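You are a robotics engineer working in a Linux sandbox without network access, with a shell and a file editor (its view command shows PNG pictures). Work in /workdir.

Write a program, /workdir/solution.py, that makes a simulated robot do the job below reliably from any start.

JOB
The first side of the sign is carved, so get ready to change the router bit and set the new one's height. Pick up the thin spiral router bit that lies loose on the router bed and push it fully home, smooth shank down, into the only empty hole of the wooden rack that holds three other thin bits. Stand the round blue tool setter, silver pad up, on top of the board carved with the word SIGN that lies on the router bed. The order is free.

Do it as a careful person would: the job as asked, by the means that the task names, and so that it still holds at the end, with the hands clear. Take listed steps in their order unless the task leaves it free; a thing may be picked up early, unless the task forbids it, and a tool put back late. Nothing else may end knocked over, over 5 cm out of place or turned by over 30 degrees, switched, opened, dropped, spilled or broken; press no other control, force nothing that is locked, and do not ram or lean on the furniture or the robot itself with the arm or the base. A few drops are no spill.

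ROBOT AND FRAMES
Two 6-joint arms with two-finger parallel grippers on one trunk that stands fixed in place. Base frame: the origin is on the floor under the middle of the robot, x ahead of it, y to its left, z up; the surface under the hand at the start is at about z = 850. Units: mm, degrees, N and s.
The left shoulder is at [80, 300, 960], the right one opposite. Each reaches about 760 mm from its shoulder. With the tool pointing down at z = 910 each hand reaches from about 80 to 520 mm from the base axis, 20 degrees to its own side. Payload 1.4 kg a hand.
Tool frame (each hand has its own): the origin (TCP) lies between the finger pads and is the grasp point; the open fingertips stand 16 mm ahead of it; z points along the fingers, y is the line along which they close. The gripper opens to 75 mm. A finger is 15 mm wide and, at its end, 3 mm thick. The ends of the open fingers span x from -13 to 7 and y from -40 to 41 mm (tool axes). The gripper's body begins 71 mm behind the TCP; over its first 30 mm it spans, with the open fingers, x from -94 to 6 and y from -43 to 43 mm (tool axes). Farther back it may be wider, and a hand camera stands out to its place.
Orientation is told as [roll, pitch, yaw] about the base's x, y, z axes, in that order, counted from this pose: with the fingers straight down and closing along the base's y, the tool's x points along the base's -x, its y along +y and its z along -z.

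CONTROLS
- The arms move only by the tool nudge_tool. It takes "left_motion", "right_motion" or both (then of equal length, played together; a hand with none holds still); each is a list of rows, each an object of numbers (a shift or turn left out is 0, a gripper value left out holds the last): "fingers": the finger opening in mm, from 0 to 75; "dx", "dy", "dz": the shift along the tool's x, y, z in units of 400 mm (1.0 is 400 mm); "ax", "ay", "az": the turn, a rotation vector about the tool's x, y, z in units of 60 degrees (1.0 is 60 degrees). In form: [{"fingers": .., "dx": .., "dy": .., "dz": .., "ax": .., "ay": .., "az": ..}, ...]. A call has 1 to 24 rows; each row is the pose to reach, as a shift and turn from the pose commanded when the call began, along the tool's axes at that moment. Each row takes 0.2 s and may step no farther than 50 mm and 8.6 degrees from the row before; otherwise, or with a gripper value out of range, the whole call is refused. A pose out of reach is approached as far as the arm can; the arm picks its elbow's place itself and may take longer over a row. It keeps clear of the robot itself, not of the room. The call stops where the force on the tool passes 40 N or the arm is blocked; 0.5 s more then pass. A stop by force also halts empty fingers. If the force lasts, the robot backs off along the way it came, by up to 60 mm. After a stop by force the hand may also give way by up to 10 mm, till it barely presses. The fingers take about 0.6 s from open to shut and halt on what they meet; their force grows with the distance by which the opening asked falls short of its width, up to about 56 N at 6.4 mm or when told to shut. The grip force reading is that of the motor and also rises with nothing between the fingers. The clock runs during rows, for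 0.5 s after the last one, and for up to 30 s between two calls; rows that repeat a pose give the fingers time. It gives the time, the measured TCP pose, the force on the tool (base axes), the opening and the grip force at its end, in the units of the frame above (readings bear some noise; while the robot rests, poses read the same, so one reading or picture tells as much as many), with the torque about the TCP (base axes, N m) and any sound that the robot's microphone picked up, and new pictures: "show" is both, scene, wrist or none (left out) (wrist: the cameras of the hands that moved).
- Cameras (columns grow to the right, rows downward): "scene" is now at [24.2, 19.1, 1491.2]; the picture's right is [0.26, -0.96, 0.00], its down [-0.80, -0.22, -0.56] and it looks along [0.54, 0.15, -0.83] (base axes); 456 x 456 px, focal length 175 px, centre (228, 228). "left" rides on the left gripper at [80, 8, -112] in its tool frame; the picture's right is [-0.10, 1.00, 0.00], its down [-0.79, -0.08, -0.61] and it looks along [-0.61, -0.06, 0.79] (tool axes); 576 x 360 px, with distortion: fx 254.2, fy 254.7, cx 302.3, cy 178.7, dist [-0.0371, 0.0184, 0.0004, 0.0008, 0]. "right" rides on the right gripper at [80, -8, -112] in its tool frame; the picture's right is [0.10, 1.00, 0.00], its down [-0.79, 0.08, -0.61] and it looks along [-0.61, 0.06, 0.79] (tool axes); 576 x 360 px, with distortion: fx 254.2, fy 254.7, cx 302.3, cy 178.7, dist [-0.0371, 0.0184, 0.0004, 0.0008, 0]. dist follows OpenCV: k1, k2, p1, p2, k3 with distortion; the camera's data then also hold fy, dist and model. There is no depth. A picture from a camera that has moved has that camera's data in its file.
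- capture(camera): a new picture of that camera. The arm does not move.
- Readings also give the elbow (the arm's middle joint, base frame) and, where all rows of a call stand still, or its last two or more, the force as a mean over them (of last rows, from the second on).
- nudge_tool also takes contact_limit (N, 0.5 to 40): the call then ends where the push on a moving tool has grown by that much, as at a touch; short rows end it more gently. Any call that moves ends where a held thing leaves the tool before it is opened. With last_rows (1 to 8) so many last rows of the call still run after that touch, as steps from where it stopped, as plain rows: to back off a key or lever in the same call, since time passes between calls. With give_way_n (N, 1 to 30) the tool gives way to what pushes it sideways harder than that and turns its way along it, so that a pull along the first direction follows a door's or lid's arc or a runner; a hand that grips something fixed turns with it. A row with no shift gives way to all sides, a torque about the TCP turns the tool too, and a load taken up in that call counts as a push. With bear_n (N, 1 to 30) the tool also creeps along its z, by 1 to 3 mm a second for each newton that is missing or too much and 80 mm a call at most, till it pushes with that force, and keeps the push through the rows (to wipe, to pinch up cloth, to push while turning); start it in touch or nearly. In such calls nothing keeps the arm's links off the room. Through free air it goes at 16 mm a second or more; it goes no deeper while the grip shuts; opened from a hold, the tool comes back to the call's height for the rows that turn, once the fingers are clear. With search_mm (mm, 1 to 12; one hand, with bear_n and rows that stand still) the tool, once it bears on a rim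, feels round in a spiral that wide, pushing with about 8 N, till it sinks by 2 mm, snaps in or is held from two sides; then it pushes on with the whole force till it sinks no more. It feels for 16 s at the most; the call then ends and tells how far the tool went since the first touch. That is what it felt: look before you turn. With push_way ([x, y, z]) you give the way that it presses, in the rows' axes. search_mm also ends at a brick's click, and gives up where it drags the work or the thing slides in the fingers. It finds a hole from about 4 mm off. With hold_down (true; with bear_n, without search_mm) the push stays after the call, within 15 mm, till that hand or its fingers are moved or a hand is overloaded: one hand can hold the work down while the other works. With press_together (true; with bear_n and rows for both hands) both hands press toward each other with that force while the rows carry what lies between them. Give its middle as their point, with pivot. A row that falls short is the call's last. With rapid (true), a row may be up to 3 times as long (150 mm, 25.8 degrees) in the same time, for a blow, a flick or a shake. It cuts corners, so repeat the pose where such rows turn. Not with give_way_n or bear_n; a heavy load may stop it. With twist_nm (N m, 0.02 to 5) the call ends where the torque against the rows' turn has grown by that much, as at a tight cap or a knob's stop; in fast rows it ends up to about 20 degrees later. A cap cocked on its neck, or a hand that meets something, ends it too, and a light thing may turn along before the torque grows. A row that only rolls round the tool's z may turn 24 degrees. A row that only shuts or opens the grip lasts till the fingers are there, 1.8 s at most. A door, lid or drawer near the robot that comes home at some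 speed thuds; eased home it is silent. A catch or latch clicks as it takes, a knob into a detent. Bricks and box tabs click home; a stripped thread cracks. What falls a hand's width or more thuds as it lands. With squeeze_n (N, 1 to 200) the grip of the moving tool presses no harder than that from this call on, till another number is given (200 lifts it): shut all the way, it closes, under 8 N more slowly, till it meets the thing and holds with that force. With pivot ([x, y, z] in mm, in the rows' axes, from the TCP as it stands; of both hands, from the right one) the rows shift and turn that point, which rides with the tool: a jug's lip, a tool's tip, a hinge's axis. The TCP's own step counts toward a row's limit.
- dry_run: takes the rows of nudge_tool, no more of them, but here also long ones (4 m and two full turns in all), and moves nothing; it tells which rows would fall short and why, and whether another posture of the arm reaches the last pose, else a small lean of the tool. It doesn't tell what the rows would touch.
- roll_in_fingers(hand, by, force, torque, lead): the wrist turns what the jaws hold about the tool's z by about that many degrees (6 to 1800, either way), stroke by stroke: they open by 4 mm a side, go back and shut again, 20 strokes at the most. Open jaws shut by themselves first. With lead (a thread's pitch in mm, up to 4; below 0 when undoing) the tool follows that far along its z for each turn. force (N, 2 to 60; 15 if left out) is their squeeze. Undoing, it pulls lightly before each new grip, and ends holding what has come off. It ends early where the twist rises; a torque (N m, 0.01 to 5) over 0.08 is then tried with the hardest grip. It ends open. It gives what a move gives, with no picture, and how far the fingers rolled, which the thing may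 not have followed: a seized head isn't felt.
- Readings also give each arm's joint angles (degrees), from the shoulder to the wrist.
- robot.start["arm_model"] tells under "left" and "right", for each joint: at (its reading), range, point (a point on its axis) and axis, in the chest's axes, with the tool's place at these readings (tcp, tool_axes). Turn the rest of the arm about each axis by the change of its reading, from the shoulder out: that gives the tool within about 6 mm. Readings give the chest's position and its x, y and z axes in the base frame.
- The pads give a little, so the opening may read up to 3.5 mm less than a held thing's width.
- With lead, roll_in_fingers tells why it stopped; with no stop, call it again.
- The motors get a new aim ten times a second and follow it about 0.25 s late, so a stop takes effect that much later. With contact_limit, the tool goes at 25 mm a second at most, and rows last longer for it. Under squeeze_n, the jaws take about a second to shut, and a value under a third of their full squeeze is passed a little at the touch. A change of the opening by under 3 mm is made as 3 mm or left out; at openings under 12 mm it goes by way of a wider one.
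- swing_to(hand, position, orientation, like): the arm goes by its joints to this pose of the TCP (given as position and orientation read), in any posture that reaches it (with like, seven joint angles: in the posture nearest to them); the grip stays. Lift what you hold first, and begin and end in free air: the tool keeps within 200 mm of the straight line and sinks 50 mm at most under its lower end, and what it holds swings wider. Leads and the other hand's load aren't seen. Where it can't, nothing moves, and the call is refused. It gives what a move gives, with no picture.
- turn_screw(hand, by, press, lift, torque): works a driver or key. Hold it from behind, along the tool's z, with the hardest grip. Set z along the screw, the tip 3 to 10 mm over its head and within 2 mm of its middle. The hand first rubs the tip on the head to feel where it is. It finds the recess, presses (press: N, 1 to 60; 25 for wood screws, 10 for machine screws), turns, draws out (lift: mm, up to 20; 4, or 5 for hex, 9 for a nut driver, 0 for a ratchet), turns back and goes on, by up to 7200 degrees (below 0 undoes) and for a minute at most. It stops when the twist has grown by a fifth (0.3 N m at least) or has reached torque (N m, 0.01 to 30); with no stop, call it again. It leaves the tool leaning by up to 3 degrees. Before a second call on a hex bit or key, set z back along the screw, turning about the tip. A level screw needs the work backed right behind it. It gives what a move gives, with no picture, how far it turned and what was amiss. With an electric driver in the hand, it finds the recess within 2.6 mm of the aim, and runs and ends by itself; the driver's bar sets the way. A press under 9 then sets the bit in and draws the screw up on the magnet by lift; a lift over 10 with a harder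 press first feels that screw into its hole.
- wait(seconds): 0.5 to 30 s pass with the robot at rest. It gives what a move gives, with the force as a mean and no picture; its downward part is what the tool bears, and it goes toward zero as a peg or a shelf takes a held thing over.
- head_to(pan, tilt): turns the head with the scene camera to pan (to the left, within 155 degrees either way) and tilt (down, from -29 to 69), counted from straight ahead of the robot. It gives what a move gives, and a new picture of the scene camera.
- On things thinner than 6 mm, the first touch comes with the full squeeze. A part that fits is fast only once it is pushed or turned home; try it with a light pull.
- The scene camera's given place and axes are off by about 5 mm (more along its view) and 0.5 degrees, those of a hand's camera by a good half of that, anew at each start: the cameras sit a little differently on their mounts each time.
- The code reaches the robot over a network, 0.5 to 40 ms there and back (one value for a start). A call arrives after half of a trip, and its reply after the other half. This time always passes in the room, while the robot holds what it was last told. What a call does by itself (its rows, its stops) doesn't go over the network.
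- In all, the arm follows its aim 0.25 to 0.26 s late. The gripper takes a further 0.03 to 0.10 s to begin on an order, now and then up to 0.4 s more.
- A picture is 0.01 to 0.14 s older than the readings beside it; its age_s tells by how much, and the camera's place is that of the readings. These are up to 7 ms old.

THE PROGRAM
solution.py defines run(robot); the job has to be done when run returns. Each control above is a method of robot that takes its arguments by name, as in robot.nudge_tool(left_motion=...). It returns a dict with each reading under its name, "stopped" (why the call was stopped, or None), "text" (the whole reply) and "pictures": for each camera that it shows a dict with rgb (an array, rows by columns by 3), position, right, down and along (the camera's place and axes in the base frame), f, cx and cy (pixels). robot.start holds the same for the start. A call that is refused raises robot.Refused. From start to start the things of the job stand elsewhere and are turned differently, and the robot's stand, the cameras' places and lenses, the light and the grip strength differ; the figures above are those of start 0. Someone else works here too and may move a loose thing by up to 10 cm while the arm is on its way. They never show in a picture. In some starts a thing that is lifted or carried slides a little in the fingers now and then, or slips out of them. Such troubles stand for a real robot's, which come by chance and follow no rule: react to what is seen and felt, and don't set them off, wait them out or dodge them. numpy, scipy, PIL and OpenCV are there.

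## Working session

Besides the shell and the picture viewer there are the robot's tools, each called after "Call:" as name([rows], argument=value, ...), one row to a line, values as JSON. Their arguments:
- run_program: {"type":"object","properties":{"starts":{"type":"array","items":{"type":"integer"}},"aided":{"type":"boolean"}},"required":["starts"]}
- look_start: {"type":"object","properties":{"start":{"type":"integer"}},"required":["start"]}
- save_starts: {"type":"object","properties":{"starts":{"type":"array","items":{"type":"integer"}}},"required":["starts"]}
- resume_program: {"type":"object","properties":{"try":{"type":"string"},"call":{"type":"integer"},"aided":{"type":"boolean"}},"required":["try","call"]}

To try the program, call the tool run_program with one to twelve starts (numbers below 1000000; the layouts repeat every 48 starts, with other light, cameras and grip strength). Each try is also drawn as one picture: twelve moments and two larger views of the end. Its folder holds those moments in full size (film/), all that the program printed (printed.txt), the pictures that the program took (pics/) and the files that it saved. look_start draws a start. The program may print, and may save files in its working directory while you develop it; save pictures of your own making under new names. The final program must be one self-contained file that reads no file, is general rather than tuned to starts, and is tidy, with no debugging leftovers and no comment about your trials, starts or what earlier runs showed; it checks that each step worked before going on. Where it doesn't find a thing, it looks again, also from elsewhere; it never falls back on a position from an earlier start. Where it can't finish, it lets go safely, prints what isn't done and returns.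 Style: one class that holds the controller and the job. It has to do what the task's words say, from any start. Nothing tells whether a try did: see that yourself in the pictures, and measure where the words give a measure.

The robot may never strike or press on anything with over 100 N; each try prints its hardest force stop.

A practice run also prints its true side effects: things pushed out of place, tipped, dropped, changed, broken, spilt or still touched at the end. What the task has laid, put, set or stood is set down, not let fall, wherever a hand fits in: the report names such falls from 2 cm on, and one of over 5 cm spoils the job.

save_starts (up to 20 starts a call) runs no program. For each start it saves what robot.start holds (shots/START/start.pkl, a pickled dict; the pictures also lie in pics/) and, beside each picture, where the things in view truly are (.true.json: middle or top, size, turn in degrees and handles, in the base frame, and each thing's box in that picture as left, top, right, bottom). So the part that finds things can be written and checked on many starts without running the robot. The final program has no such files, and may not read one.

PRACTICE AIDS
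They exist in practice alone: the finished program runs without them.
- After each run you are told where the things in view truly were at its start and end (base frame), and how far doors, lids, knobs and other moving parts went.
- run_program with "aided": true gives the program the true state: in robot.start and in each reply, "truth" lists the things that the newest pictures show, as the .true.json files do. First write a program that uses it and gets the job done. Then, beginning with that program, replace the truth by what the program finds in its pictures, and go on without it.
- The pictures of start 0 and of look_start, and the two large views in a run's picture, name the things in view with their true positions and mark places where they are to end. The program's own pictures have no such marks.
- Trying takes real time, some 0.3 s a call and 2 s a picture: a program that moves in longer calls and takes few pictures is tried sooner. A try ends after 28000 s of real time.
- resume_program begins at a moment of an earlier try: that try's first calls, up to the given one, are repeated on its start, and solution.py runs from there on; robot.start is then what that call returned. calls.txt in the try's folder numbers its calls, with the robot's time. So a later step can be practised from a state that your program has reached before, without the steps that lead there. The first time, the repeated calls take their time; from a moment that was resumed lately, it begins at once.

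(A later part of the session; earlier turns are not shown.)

```bash
cd /workdir && cat mk.sh && ./mk.sh final && wc solution.py && awk 'length>125' solution.py | wc -l && grep -nE "log|open\(|truth" solution.py; cp solution.py old/final_3.py; diff old/final_2.py old/final_3.py; tail -40 runs/057_start1014/log.txt
```

```text
#!/bin/bash
cat src/a_vision.py src/b_vision.py src/c_arm.py > core.py
if [ "$1" = final ]; then cat core.py src/d_job.py | grep -vE '^\s*(log|rep|keep)\(' > solution.py
else cat core.py src/d_job.py src/z_dev.py $1 > solution.py; fi
python3 -c "import ast;ast.parse(open('solution.py').read())"
 1408  9791 75164 solution.py
0
147:    ground = blur(cv2.morphologyEx(blur(level, 1.0), cv2.MORPH_CLOSE, shape), 1.0)
171:    wood = cv2.morphologyEx(view["wood"].astype(np.uint8), cv2.MORPH_CLOSE, np.ones((9, 9)))
305:    layers = np.dstack([np.log(view["rgb"][..., 0] + view["rgb"][..., 1] + 10), view["wood"] & ~view["hidden"]])
384:    bluish = cv2.morphologyEx(((blue > -0.03) & ~view["hidden"]).astype(np.uint8), cv2.MORPH_CLOSE, np.ones((5, 5)))
385:    count, labels, stats, _ = cv2.connectedComponentsWithStats(cv2.morphologyEx(bluish, cv2.MORPH_OPEN, np.ones((3, 3))))
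407:    ground = blur(cv2.morphologyEx(blur(chroma, 1.0), cv2.MORPH_CLOSE, shape), 1.0)
462:    return float(np.log(ripple[0] / ripple[1]))
1131c1131,1134
<         """Grips the bit this far from its fluted end, touching the bed astride it; gives its ends in the tool's axes."""
---
>         """Grips the bit this far from its fluted end, touching the bed astride it; gives its ends in the tool's axes.
> 
>         A hand that is a little rolled stands on one finger, sees the bit too near and shuts over its end. So after a
>         miss it goes farther, and is pressed down once more with the fingers nearly shut."""
1135c1138
<         relief = 5.0
---
>         misses = 0
1138c1141
<             return ends[0] + at * unit(ends[1] - ends[0])
---
>             return ends[0] + at * unit(ends[1] - ends[0]) + min(6 * misses, 9) * level(heading)
1140c1143
<         for attempt in range(7):
---
>         for attempt in range(9):
1147c1150
<             self.shift("right", relief * UP, pace=3)
---
>             self.shift("right", 5 * UP, pace=3)
1153a1157,1161
>                 if misses:
>                     self.grip("right", 13)
>                     self.shift("right", -12 * UP, pace=2)
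>                     self.shift("right", 9 * UP, pace=3)
>                     touch[:2] = self.point("right")[:2]
1157c1165
<                 relief /= 2
---
>                 misses += 1
1345d1352
<             ends = self.locate_bit(view)
1346a1354
>                 ends = self.locate_bit(view if self.bit_place is None else self.look_at("right", self.bit_place, 90))
1351d1358
<                 ends = self.locate_bit(self.look_at("right", self.bit_place, 90))
lying [[-4.9, 0.6, -4.8], [-32.8, 0.7, 20.9]]
 [300s] pinched ft [451.7, -264.8, 879.1] [7.0, -44.4, -7.1] w 1.5  bit(466,-269,871 yaw90 tilt90 foot869) rack(480,-320,860 yaw180 tilt0 foot850)
racking [32.647, -63] 47.335
 [310s] over rack ft [464.6, -237.6, 957.1] [-0.5, 47.5, 116.8] w 1.5  bit(472,-233,946 yaw-127 tilt173 foot927) rack(480,-320,860 yaw180 tilt0 foot850)
  <v020 right>
rack [[470.3, -308.6, 863.0], [0.51, 0.67, 0.64, -0.11], [0.84, 0.9, 0.84, 0.68], -0.037]
refit [[470.3, -308.6, 863.0], [0.51, 0.67, 0.64, -0.11], [0.83, 0.9, 0.84, 0.66], -0.037] [-1.33, -7.64]
  <v021 right>
refit [[472.9, -316.2, 861.2], [0.6, 0.68, 0.69, 0.0], [0.85, 0.91, 0.86, 0.0], -0.037] [-6.5, -5.08]
tilt [5.66, -7.25, -0.0]
 [313s] square ft [476.2, -271.1, 931.7] [1.4, 47.5, 118.5] w 1.5  bit(481,-264,919 yaw-127 tilt172 foot900) rack(480,-320,860 yaw180 tilt0 foot850)
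  <v022 right>
refit [[475.1, -316.0, 864.1], [0.58, 0.68, 0.76, -0.0], [0.89, 0.85, 0.79, -0.0], -0.036] [-6.56, -4.63]
tilt [0.54, 0.15, 0.07]
 [315s] square ft [474.2, -285.8, 930.2] [-11.4, 46.2, 109.0] w 1.5  bit(480,-278,915 yaw-127 tilt179 foot896) rack(480,-320,860 yaw180 tilt0 foot850)
   press 1.5 [2.6, 1.8, 0.8, 0.6, 1.0, -0.5, 2.0, 2.0, 1.6, 1.2, 0.8, 1.4, 0.8, 1.7, 2.5, 1.5, 1.1, 1.5, 1.6, 0.8, 2.2, 0.5, 0.3, -0.0, 0.1, 0.1]
top [479.1, -266.2, 864.6] seen [477.4, -274.2, 867.8]
 [341s] top ft [476.6, -275.6, 902.2] [-14.2, 45.9, 107.0] w 1.5  bit(484,-270,889 yaw-127 tilt178 foot870) rack(480,-320,860 yaw180 tilt0 foot850)
  <v023 right>
refit [[471.9, -315.8, 861.1], [0.6, 0.72, 0.6, 0.12], [0.92, 0.87, 0.75, -0.0], -0.036] [-6.15, -5.18]
peck 0 off [4.83, 7.97, 1.25] aim [0.0, -0.0, 0.0] z 864.56 height 0 drift [0.0, 0.0, 0.0]
   landed [0.36, -0.19, 0.53]
 [361s]    ft [472.3, -284.1, 902.7] [-14.1, 45.4, 107.0] w 1.5  bit(479,-277,889 yaw-127 tilt177 foot870) rack(480,-320,860 yaw180 tilt0 foot850)
  <v024 right>
refit [[472.2, -317.3, 863.8], [0.58, 0.74, 0.66, 0.0], [0.9, 0.88, 0.81, 0.0], -0.036] [-6.12, -5.72]
peck 1 off [-0.37, 1.52, 0.11] aim [0.0, -0.0, 0.0] z 865.092 height 0 drift [0.0, 0.0, 0.0]
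   landed [0.09, 0.01, -5.19]
 [382s]    ft [473.0, -285.8, 897.2] [-13.9, 45.1, 107.7] w 1.5  bit(479,-279,883 yaw-127 tilt177 foot864) rack(480,-320,860 yaw180 tilt0 foot850)
   press 2.0 [2.7, 2.2, 1.4, 2.2, 1.7, 0.1, 0.2, 0.1, 0.1, 0.1, 0.2, 0.2]
  <v025 right>
refit [[470.7, -318.6, 865.8], [0.58, 0.69, 0.66, 0.0], [0.9, 0.87, 0.79, 0.0], -0.039] [-4.62, -7.59]
depth 16.472 [-0.02, -0.12, -0.02] -6.882 [-0.6, 0.4, 6.1]
 [393s] home ft [473.7, -285.9, 886.0] [-16.0, 46.6, 105.9] w 1.5  bit(481,-280,873 yaw-127 tilt176 foot854) rack(481,-321,860 yaw180 tilt0 foot850)
 [397s] released ft [468.9, -285.8, 881.9] [-13.5, 45.4, 107.7] w 20.4  bit(482,-279,873 yaw-127 tilt180 foot854) rack(481,-321,860 yaw180 tilt0 foot850)
rack places [[470.7, -318.6, 865.8]]
range 0.967 152.304
  <v026 right>
rack [[492.5, -319.8, 871.7], [0.58, 0.7, 0.84, 0.72], [0.92, 0.86, 0.89, 0.94], -0.041]
height 24.0
 [407s] end ft [476.4, -317.8, 956.5] [0.4, -6.3, -2.6] w 74.7  bit(482,-279,873 yaw-127 tilt180 foot854) rack(481,-321,860 yaw180 tilt0 foot850)
```

```bash
cd /workdir && sed -n 1,420p solution.py
```

```text
"""Stands the tool setter on the carved sign and racks the loose spiral router bit.

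The left hand stands the setter on the raised word. The right hand pinches the bit by its flutes, rests it across the
rack's top with the flutes out over the edge, takes them deep between the fingers, turns the bit upright and feels it
into the empty hole.

The arms are soft and their readings are off, so things are placed by sight against the fingertips, and heights are
found by touch. Units are mm and degrees, in the base frame unless said otherwise.
"""
from itertools import product

import cv2
import numpy as np
from scipy.optimize import least_squares
from scipy.spatial.transform import Rotation
from scipy.special import ndtr

UP = np.array([0.0, 0.0, 1.0])

# The things of the job
BED = 850.0  # height of the router bed
SIGN = np.array([221.0, 192.0, 12.0])
WORD = np.array([2.0, -11.0, 0.0])  # the middle of the sign's raised letters, in its axes as it is read
FRAME = np.array([[95.5, 48.0], [95.5, -79.5], [-91.5, -79.5], [-91.5, 48.0]]  # the groove round them, with its arch
                 + [[2 + 75 * np.sin(a), 75 * np.cos(a) - 4] for a in np.linspace(-0.8, 0.8, 9)])
SETTER_RINGS = np.array([[27.0, 0.0], [27.0, 9.0], [21.0, 16.0], [17.0, 20.0]])  # radius and height of its steps
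RACK = np.array([122.0, 40.0, 20.0])
SLOTS = np.array([-42.0, -14.0, 14.0, 42.0])  # the holes along the rack
HOLE_RADIUS = 2.0
BIT_LENGTH, BIT_RADIUS = 38.0, 1.6
BIT_OUT = 22.0  # how far a bit that is home stands out of the rack
FLUTE_PITCHES = np.array([4.6, 5.2])
UNSEEN_END = 2.8  # how much too short a bit looks along its axis, at a grazing angle
WIDTHS = {"setter": (40.0, 60.0), "bit": (0.6, 4.5)}  # the openings that tell that a thing is held

# The robot
TOOL_DOWN = np.diag([-1.0, 1.0, -1.0])
JOINTS = [0, 1, 3, 4, 5, 6]
JOINT_MARGIN = np.array([5.0, 5.0, 19.0, 4.0, 5.0, 5.0])
FINGERTIP = np.array([5.6, 0.0, 16.0])  # in the tool's axes
CAMERA_CORNER = np.array([97.0, 0.0, -99.0])
PARKING = {"left": ([170.0, 470.0, 1000.0], 60.0), "right": ([190.0, -460.0, 1000.0], -55.0)}  # place and heading

# The handling
CLEAR_HEIGHT = BED + 85.0
PICK_LEAN = 38.0  # the tool's lean from straight down as it takes the bit
PINCH_AT = 7.0  # from the bit's fluted end
OVERHANG = 14.0  # of the flutes, as the bit rests across the rack
EASED_GRIP = 15.0  # newtons with which the bit can turn in the fingers
PECKS = 24


def unit(v):
    return np.asarray(v, float) / np.linalg.norm(v)


def turn(vector):
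    """Rotation matrix of a rotation vector in degrees."""
    return Rotation.from_rotvec(np.array(vector, float), degrees=True).as_matrix()


def turn_of(matrix):
    return Rotation.from_matrix(matrix).as_rotvec(degrees=True)


def blur(image, sigma):
    return cv2.GaussianBlur(image, (0, 0), sigma)


def make_view(picture):
    """A picture freed of distortion, with its lens K, axes R and place t."""
    K = np.array([[picture["f"], 0, picture["cx"]], [0, picture.get("fy", picture["f"]), picture["cy"]], [0, 0, 1.0]])
    rgb = np.asarray(picture["rgb"], np.float32)
    if "dist" in picture:
        maps = cv2.initUndistortRectifyMap(K, np.array(picture["dist"], float), None, K, rgb.shape[1::-1], cv2.CV_32FC1)
        rgb = cv2.remap(rgb, *maps, cv2.INTER_CUBIC, borderMode=cv2.BORDER_REPLICATE).clip(0, 255)
    R = Rotation.from_matrix(np.array([picture["right"], picture["down"], picture["along"]], float).T).as_matrix()
    soft = blur(rgb, 1.0)
    chroma = soft[..., 0] - soft[..., 2]
    hue = (soft[..., 1] - soft[..., 2]) / np.maximum(chroma, 1)
    wood = (chroma > 0.3 * soft[..., 0]) & (chroma > 25) & (hue > 0.35)
    wood &= hue < (np.median(hue[wood]) + 0.28 if wood.any() else 0)
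    return dict(rgb=rgb, K=K, R=R, t=np.array(picture["position"], float), hue=hue, wood=wood, hidden=np.zeros_like(wood))


def project(view, points):
    p = (np.asarray(points, float) - view["t"]) @ view["R"] @ view["K"].T
    return p[..., :2] / np.maximum(p[..., 2:], 1e-3)


def rays(view, pixels):
    pixels = np.asarray(pixels, float)
    return np.concatenate([pixels, np.ones_like(pixels[..., :1])], -1) @ np.linalg.inv(view["K"]).T @ view["R"].T


def on_level(view, pixels, z):
    d = rays(view, pixels)
    return view["t"] + d * (z - view["t"][2]) / np.minimum(d[..., 2:], -1e-3)


def plan(view, image, z, centre, half, step, yaw=0.0):
    """The image as seen from above on the level z, and the place of each of its cells."""
    k = np.arange(-half, half + step / 2, step)
    grid = np.stack([*np.meshgrid(k, k), np.zeros((len(k), len(k)))], -1) @ turn(UP * yaw).T + [centre[0], centre[1], z]
    uv = project(view, grid).astype(np.float32)
    return cv2.remap(image.astype(np.float32), uv, None, cv2.INTER_LINEAR), grid


def find_boards(view, size, tint, centre, half, seen=0.6):
    """Boards of this size whose wood is yellower (tint 1) or redder (tint -1) than all round them.

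    Gives (contrast, middle of the top, yaw of the long side), the clearest first."""
    if view["wood"].sum() < 500:
        return []
    step, rim = max(2.0, size[1] / 25), 14.0
    weight = cv2.erode((view["wood"] & ~view["hidden"]).astype(np.float32), np.ones((3, 3)))
    value = np.clip(tint * (view["hue"] - np.median(view["hue"][view["wood"]])), -0.1, 0.1) * weight
    layers = np.dstack([value, weight])
    found = []
    for yaw in range(0, 180, 5):
        top, grid = plan(view, layers, BED + 0.75 * size[2], centre, half + size[0] / 2 + 2 * rim, step, yaw)

        def box(length, width, x, y):
            mean = cv2.blur(top, (int(length / step) | 1, int(width / step) | 1))
            mean = np.roll(mean, (-round(y / step), -round(x / step)), (0, 1))
            return mean[..., 0] / np.maximum(mean[..., 1], 0.05), mean[..., 1]

        inside, share = box(size[0], size[1], 0, 0)
        sides = [box(rim, size[1], s * (size[0] + rim + 8) / 2, 0) for s in (-1, 1)]
        sides += [box(size[0], rim, 0, s * (size[1] + rim + 8) / 2) for s in (-1, 1)]
        steps = np.array([np.where(part > 0.25, inside - outside, 0.0) for outside, part in sides])
        score = (steps.min(0) + steps.mean(0)) / 2 * np.clip((share - seen) / 0.1, 0, 1)
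        score[np.linalg.norm(grid[..., :2] - centre[:2], axis=-1) > half] = 0
        peaks = (score == cv2.dilate(score, np.ones((9, 9)))) & (score > 0.008)
        found += [(float(s), np.array([p[0], p[1], BED + size[2]]), float(yaw)) for s, p in zip(score[peaks], grid[peaks])]
    boards = []
    for board in sorted(found, key=lambda b: -b[0]):
        if all(np.linalg.norm(board[1] - other[1]) > 0.6 * size[0] for other in boards):
            boards.append(board)
    return boards


def darkness(view, size=13):
    """How much darker than the wood round them thin things are, from 0 to 1."""
    level = view["rgb"][..., 0] + view["rgb"][..., 1]
    shape = cv2.getStructuringElement(cv2.MORPH_ELLIPSE, (size, size))
    ground = blur(cv2.morphologyEx(blur(level, 1.0), cv2.MORPH_CLOSE, shape), 1.0)
    return 1 - level / np.maximum(ground, 20)


def segment_distance(points, a, b):
    along = np.clip((points - a) @ (b - a) / max((b - a) @ (b - a), 1e-9), 0, 1)
    return np.linalg.norm(points - a - along[:, None] * (b - a), axis=1)


def explain(columns, values):
    """What is left of the values after the best mix of the columns, and that mix."""
    A = np.array(columns).T
    mix = np.linalg.solve(A.T @ A + 1e-3 * np.eye(A.shape[1]), A.T @ values)
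    return values - A @ mix, mix


def fit_board(view, size, middle, axes, slots=(), filled=None):
    """Fits a board's outline to the picture, and the holes at these slots along it with the bits that stand in them.

    middle and axes are a guess of the top's middle and the board's axes; filled tells which holes hold a bit, if that
    is known. Gives the fitted pose, how dark each hole is and how much of a bit stands in each."""
    rgb, K, hidden = view["rgb"], view["K"], view["hidden"]
    dark = darkness(view)
    chroma = rgb[..., 0] - rgb[..., 2]
    wood = cv2.morphologyEx(view["wood"].astype(np.uint8), cv2.MORPH_CLOSE, np.ones((9, 9)))
    usable = ~hidden & (cv2.erode(wood, np.ones((3, 3))) > 0)
    if usable.sum() < 2000:
        return None
    tint = (rgb[..., 1] - rgb[..., 2] - np.median(view["hue"][usable]) * chroma) / np.median(chroma[usable])
    ring = np.array([[1, 1, 0], [-1, 1, 0], [-1, -1, 0], [1, -1, 0]]) * size / 2
    faces = [ring] + [np.array([p, p - size[2] * UP, q - size[2] * UP, q]) for p, q in zip(ring, np.roll(ring, -1, 0))]
    slots = np.outer(slots, [1, 0, 0])
    pose = lambda x: (middle + x[:3], turn(x[3:]) @ axes)

    def pixels_near(x, outlines, width, mask):
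        origin, R = pose(x)
        canvas = np.zeros(mask.shape, np.uint8)
        for outline in outlines:
            line = np.round(project(view, origin + outline @ R.T)).clip(-2000, 2000).astype(np.int32)
            cv2.polylines(canvas, [line], True, 1, int(width))
        v, u = np.nonzero((canvas > 0) & mask)
        return np.column_stack([u, v]).astype(float), (v, u)

    def face_columns(x, uv, shown, sigma):
        origin, R = pose(x)
        ramp = (uv - uv.mean(0)) / 100
        columns = [np.ones(len(uv)), ramp[:, 0], ramp[:, 1]]
        for face in shown:
            quad = project(view, origin + face @ R.T)
            edge = np.roll(quad, -1, 0) - quad
            normal = np.column_stack([edge[:, 1], -edge[:, 0]]) / (np.linalg.norm(edge, axis=1)[:, None] + 1e-9)
            c = ndtr((uv @ normal.T - (quad * normal).sum(1)) / sigma)
            cover = np.maximum(c[:, 0] + c[:, 2] - 1, 0) * np.maximum(c[:, 1] + c[:, 3] - 1, 0)
            columns += [cover] + ([cover * ramp[:, 0], cover * ramp[:, 1]] if face is ring else [])
        return columns

    def bit_columns(x, uv, sigma, filled):
        origin, R = pose(x)
        eye, d = (view["t"] - origin) @ R, rays(view, uv) @ R
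        flat = eye[:2] - d[:, :2] * eye[2] / np.minimum(d[:, 2:], -1e-3)
        soft = sigma * np.linalg.norm(eye) / K[0, 0]
        cover = lambda r, radius: ndtr((radius - r) / soft) - ndtr((-radius - r) / soft)
        columns = [np.ones(len(uv))]
        for slot, has_bit in zip(slots[:, :2], filled):
            lower = cover(np.linalg.norm(flat - slot, axis=1), HOLE_RADIUS)
            columns.append(lower)
            for height in (7, 14, 20) if has_bit else ():
                end = eye[:2] + (slot - eye[:2]) * eye[2] / (eye[2] - height)
                upper = np.maximum(cover(segment_distance(flat, slot, end), 1.5), lower)
                columns.append(upper - lower)
                lower = upper
        return columns

    x, mix, every = np.zeros(6), np.zeros((0, 4)), [True] * len(slots)
    holds = every if filled is None else filled
    for sigma in (5.0, 2.5, 2.0, 1.1, 1.1):
        origin, R = pose(x)
        with_bits = len(slots) > 0 and sigma <= 2
        shown = [f for f in faces if np.cross(f[1] - f[0], f[2] - f[1]) @ ((view["t"] - origin) @ R - f[0]) > 0]
        extra = np.sqrt(max(sigma ** 2 - 1.0, 0.2))
        share = np.maximum(blur(usable.astype(np.float32), extra), 1e-3)
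        edge_uv, edge_at = pixels_near(x, shown, 4 * sigma + 6, usable)
        stems = [np.array([s, s + UP * BIT_OUT * has_bit]) for s, has_bit in zip(slots, holds)]
        stem_uv, stem_at = pixels_near(x, stems, 4 * sigma + 10, ~hidden)
        if len(edge_uv) < 300 or len(stem_uv) < 15 * len(slots):
            return None
        thin = max(1, int(sigma))
        edge_uv, edge_value = edge_uv[::thin], (blur(tint * usable, extra) / share)[edge_at][::thin]
        stem_value = blur(dark, extra)[stem_at]
        crease_uv, crease_at = pixels_near(x, [face[[0, 3]] for face in shown if face is not ring], 3 * sigma + 4, usable)
        light = blur(rgb[..., 0], extra)[crease_at] / np.median(rgb[..., 0][usable])

        def misfit(x):
            parts = [explain(face_columns(x, edge_uv, shown, sigma), edge_value)[0] / 0.03]
            if with_bits:
                parts.append(explain(bit_columns(x, stem_uv, sigma, holds), stem_value)[0] / 0.12)
            if with_bits and len(light) > 50:
                parts.append(explain(face_columns(x, crease_uv, shown, sigma), light)[0] / 0.1)
            return np.concatenate(parts + [x[2:5] / ([6.0, 3.0, 3.0] if sigma <= 2 else [2.0, 0.7, 0.7])])

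        x = least_squares(lambda y: misfit(y - 100), x + 100, diff_step=2e-4, max_nfev=12, xtol=1e-4).x - 100
        if with_bits:
            probe_uv, probe_at = pixels_near(x, [np.array([s, s + UP * BIT_OUT]) for s in slots], 14, ~hidden)
            if len(probe_uv) < 60:
                return None
            mix = explain(bit_columns(x, probe_uv, sigma, every), blur(dark, extra)[probe_at])[1][1:].reshape(-1, 4)
            if filled is None:
                holds = list(mix[:, 1:3].mean(1) > 0.2)
    origin, R = pose(x)
    contrast = explain(face_columns(x, edge_uv, shown, sigma), edge_value)[1][3]
    return dict(middle=origin, axes=R, holes=mix[:, 0], stems=mix[:, 1:3].mean(1), tint=contrast)


def as_board(middle, yaw):
    return dict(middle=middle, axes=turn(UP * yaw))


def levelling(board):
    """The turn that takes the error of the arm's readings out of a view, told from a board that lies level."""
    return turn(np.degrees(np.cross(board["axes"][:, 2], UP)))


def find_wedge(view, guess, top, left, right):
    """How well a finger's dark wedge matches near this pixel, and the pixel of its tip.

    top is half the width of the tip, and left and right are the slopes of its sides."""
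    v, u = np.mgrid[-8:(27 if left == right else 13), -20:21]
    wedge = ndtr((top + left * v + u) / 0.9) * ndtr((top + right * v - u) / 0.9) * ndtr(v / 0.9)
    u0, v0 = np.round(guess).astype(int) - [20 + 16, 8 + 16]
    light = view["rgb"][v0:v0 + len(v) + 32, u0:u0 + 73, 0]
    match = cv2.matchTemplate(np.ascontiguousarray(light), -wedge.astype(np.float32), cv2.TM_CCOEFF_NORMED)
    _, score, _, at = cv2.minMaxLoc(cv2.resize(match, None, fx=5, fy=5, interpolation=cv2.INTER_CUBIC))
    return score, (np.array(at) - 2) / 5 + [u0 + 20, v0 + 8]


def range_fingertips(view, tips):
    """How well the open fingers' tips are seen near these places, and how far their middle is from the camera."""
    left, right = project(view, tips)
    scores, pixels = zip(find_wedge(view, left, 2.2, 0.78, 0.22), find_wedge(view, right, 2.2, 0.22, 0.78))
    sights = rays(view, pixels)
    depths = np.linalg.lstsq((sights * [[-1], [1]]).T, tips[1] - tips[0], rcond=None)[0]
    return min(scores), np.linalg.norm(depths @ sights) / 2


def hand_mask(shape, tip, slope, opening):
    """The part of a hand camera's picture that the gripper covers; slope is that of the line along which it closes."""
    w = opening
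    finger = np.array([[0.88 * w - 4, -3], [0.93 * w + 6, -3], [1.05 * w + 15, 24], [1.6 * w + 74, 96], [1.8 * w + 86, 122],
                       [1.8 * w + 86, 260], [0.8 * w - 4, 260]])
    body = np.array([[-125, 116], [125, 116], [190, 160], [190, 260], [-190, 260], [-190, 160]], float)
    mask = np.zeros(shape, np.uint8)
    for part, rise in ((finger, 0.9 * w * slope), (finger * [-1, 1], -0.9 * w * slope), (body, 0)):
        cv2.fillPoly(mask, [np.round(part + tip + [0, rise]).astype(np.int32)], 1)
    return mask > 0


def find_front_edge(view, z, centre, half):
    """Where the bed's light top meets its darker front face: a point of that edge and the heading across it."""
    layers = np.dstack([np.log(view["rgb"][..., 0] + view["rgb"][..., 1] + 10), view["wood"] & ~view["hidden"]])
    step = max(1.0, half / 80)
    best = (0.15, None)
    for yaw in np.arange(-15, 15.1, 1.0):
        top, grid = plan(view, layers, z, centre, half, step, yaw)
        good = cv2.erode((top[..., 1] > 0.99).astype(np.uint8), np.ones((1, 7)))[:, 2:-2]
        rise = np.clip(top[:, 4:, 0] - top[:, :-4, 0], -0.2, 1.0) * good
        score = blur(rise.sum(0)[None] / np.maximum(good.sum(0), 0.4 * len(top)), 1.0)[0]
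        i = int(np.argmax(score))
        if score[i] > best[0]:
            best = (score[i], (grid[len(grid) // 2, i + 2], float(yaw)))
    return best[1]


def frame_share(view, sign):
    """How much of the groove of the sign's frame shows where this pose puts it."""
    dark, cuts = darkness(view) * ~view["hidden"], []
    for a, b in zip(FRAME, np.roll(FRAME, -1, 0)):
        across = np.outer(np.arange(-3, 3.1, 0.5), unit(b - a)[::-1] * [-1, 1])
        cuts += [point + across for point in np.linspace(a, b, round(np.linalg.norm(b - a) / 2), endpoint=False)]
    uv = project(view, sign["middle"] + np.array(cuts) @ sign["axes"][:, :2].T)
    return float((cv2.remap(dark, uv.astype(np.float32), None, cv2.INTER_LINEAR).max(1) > 0.12).mean())


def find_sign(view, near):
    """The pose of the yellow board near this place that is most like the sign, and how much of its frame shows; or None."""
    found = find_boards(view, SIGN, 1, near, 140, seen=0.35)[:1]
    signs = [as_board(middle, yaw + quarter) for _, middle, yaw in found for quarter in (0, 90)]
    for _ in range(2):
        signs = list(filter(None, (fit_board(view, SIGN, sign["middle"], sign["axes"]) for sign in signs)))
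    signs = [dict(sign, axes=sign["axes"] @ turn(UP * half)) for sign in signs if sign["tint"] > 0.02 for half in (0, 180)]
    signs = [dict(sign, frame=frame_share(view, sign)) for sign in signs]
    return max(signs, key=lambda sign: sign["frame"], default=None)


def blueness(view):
    soft = blur(view["rgb"], 0.8)
    return (soft[..., 2] - soft[..., 0]) / (soft[..., 2] + soft[..., 0] + 10)


def find_blue_spots(view, centre, half):
    """Places on the bed with something dark and bluish of about the setter's size and wood round it, the likeliest first."""
    top, grid = plan(view, np.dstack([blueness(view), view["wood"], view["rgb"][..., 0] + 1]), BED + 12, centre, half, 4.0)
    radius = 4.0 * np.hypot(*np.mgrid[-14:15, -14:15])
    mean = lambda part: cv2.filter2D(top, -1, part / part.sum())
    inside, round_it = mean(radius < 22), mean((radius > 42) & (radius < 56))
    dark = np.clip(1.2 - inside[..., 2] / np.maximum(round_it[..., 2], 1), 0.2, 1)
    score = (inside - round_it)[..., 0] * dark * np.clip(2 * round_it[..., 1] - 0.6, 0, 1) * (inside[..., 1] < 0.65)
    peaks = (score == cv2.dilate(score, np.ones((15, 15)))) & (score > 0.04)
    return list(grid[peaks][np.argsort(-score[peaks])] - 12 * UP)


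def fit_setter(view, foot, leaning):
    """Fits the setter's outline to where the wood's colour ends: its foot, its axes, and the share that fits."""
    shape = np.array([level(a) * radius + UP * z for a in range(0, 360, 6) for radius, z in SETTER_RINGS])
    layers = np.dstack([blur(view["rgb"][..., 0] - view["rgb"][..., 2], 0.7), view["hidden"]]).astype(np.float32)
    axes = lambda x: turn([x[3], x[4], 0] if leaning else np.zeros(3))
    pixels = lambda x, points: project(view, x[:3] + points @ axes(x).T)
    x = np.r_[foot, 0, 0]
    for span in (14, 10, 7, 5, 4, 3):
        rim = shape[cv2.convexHull(pixels(x, shape).astype(np.float32), returnPoints=False)[:, 0]]
        uv = pixels(x, rim)
        along = np.roll(uv, -1, 0) - np.roll(uv, 1, 0)
        out = along[:, ::-1] * [1, -1] / np.linalg.norm(along, axis=1)[:, None]
        steps = np.arange(-span - 1, span + 1.1, 0.25)
        cuts = cv2.remap(layers, (uv[:, None] + out[:, None] * steps[:, None]).astype(np.float32), None, cv2.INTER_LINEAR)
        rise = (cuts[:, 8:, 0] - cuts[:, :-8, 0]) * (cuts[:, 8:, 1] == 0)
        clear = rise.max(1) > max(5.0, 0.4 * np.median(rise.max(1)))
        if clear.sum() < 20:
            return foot, np.eye(3), 0.0
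        edge = uv + out * steps[4 + rise.argmax(1), None]
        misfit = lambda x: np.r_[((pixels(x, rim) - edge) * out).sum(1)[clear], 0.1 * (x[2] - BED), 0.1 * x[3:]]
        x = least_squares(misfit, x, loss="cauchy", f_scale=span / 4).x
    return x[:3], axes(x), float((np.abs(misfit(x)[:-3]) < 1.2).sum() / len(rim))


def find_setter(view, least_fit=0.55):
    """The middle of the foot of a blue disc of the setter's shape, level or leaning, with its grey pad up; or None."""
    blue = blueness(view)
    bluish = cv2.morphologyEx(((blue > -0.03) & ~view["hidden"]).astype(np.uint8), cv2.MORPH_CLOSE, np.ones((5, 5)))
    count, labels, stats, _ = cv2.connectedComponentsWithStats(cv2.morphologyEx(bluish, cv2.MORPH_OPEN, np.ones((3, 3))))
    best = (least_fit, None)
    for i, leaning in product(range(1, count), (False, True)):
        middle = stats[i, :2] + stats[i, 2:4] / 2
        guess = on_level(view, middle, BED + 9) - 9 * UP
        size = stats[i, 2:4].max() / (2 * SETTER_RINGS[0, 0] * view["K"][0, 0] / np.linalg.norm(guess - view["t"]))
        if stats[i, 4] < 100 or not 0.55 < size < 1.8:
            continue
        tint = np.percentile(blue[labels == i], 80)
        foot, axes, fit = fit_setter(view, guess, leaning) if tint > 0.06 else (None, None, 0.0)
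        fit -= 0.08 * leaning
        if fit > best[0] and abs(foot[2] - BED) < 45 and axes[2, 2] > 0.85:
            pad = project(view, [foot + axes @ (8 * level(a) + SETTER_RINGS[-1, 1] * UP) for a in range(0, 360, 30)])
            if np.median(cv2.remap(blue, pad[None].astype(np.float32), None, cv2.INTER_LINEAR)) < tint - 0.05:
                best = (fit, foot)
    return best[1]


def steel(view, size):
    """Like darkness, but also high where a thin thing glints."""
    chroma = blur(view["rgb"][..., 0] - view["rgb"][..., 2], 0.6)
    shape = cv2.getStructuringElement(cv2.MORPH_ELLIPSE, (size, size))
    ground = blur(cv2.morphologyEx(blur(chroma, 1.0), cv2.MORPH_CLOSE, shape), 1.0)
    return np.maximum(darkness(view, size), 0.9 - chroma / np.maximum(ground, 10))


def stands_out(view, a, b, width):
    """How much less of the wood's colour a line of this width has than both its sides; little at a block's edge."""
    cuts = np.linspace(a, b, 30) + np.array([-1, 0, 1])[:, None, None] * (width / 2 + 3) * unit(b - a)[::-1] * [1, -1]
    left, line, right = cv2.remap(view["rgb"], cuts.astype(np.float32), None, cv2.INTER_LINEAR).mean(1) @ [1, 0, -1]
    return 1 - line / max(min(left, right), 1)


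def find_bits(view, z):
    """Thin steel rods of the bit's size that lie alone on the level z, the clearest first: (one end, other end)."""
    mark = blur(steel(view, 15), 0.7)
```

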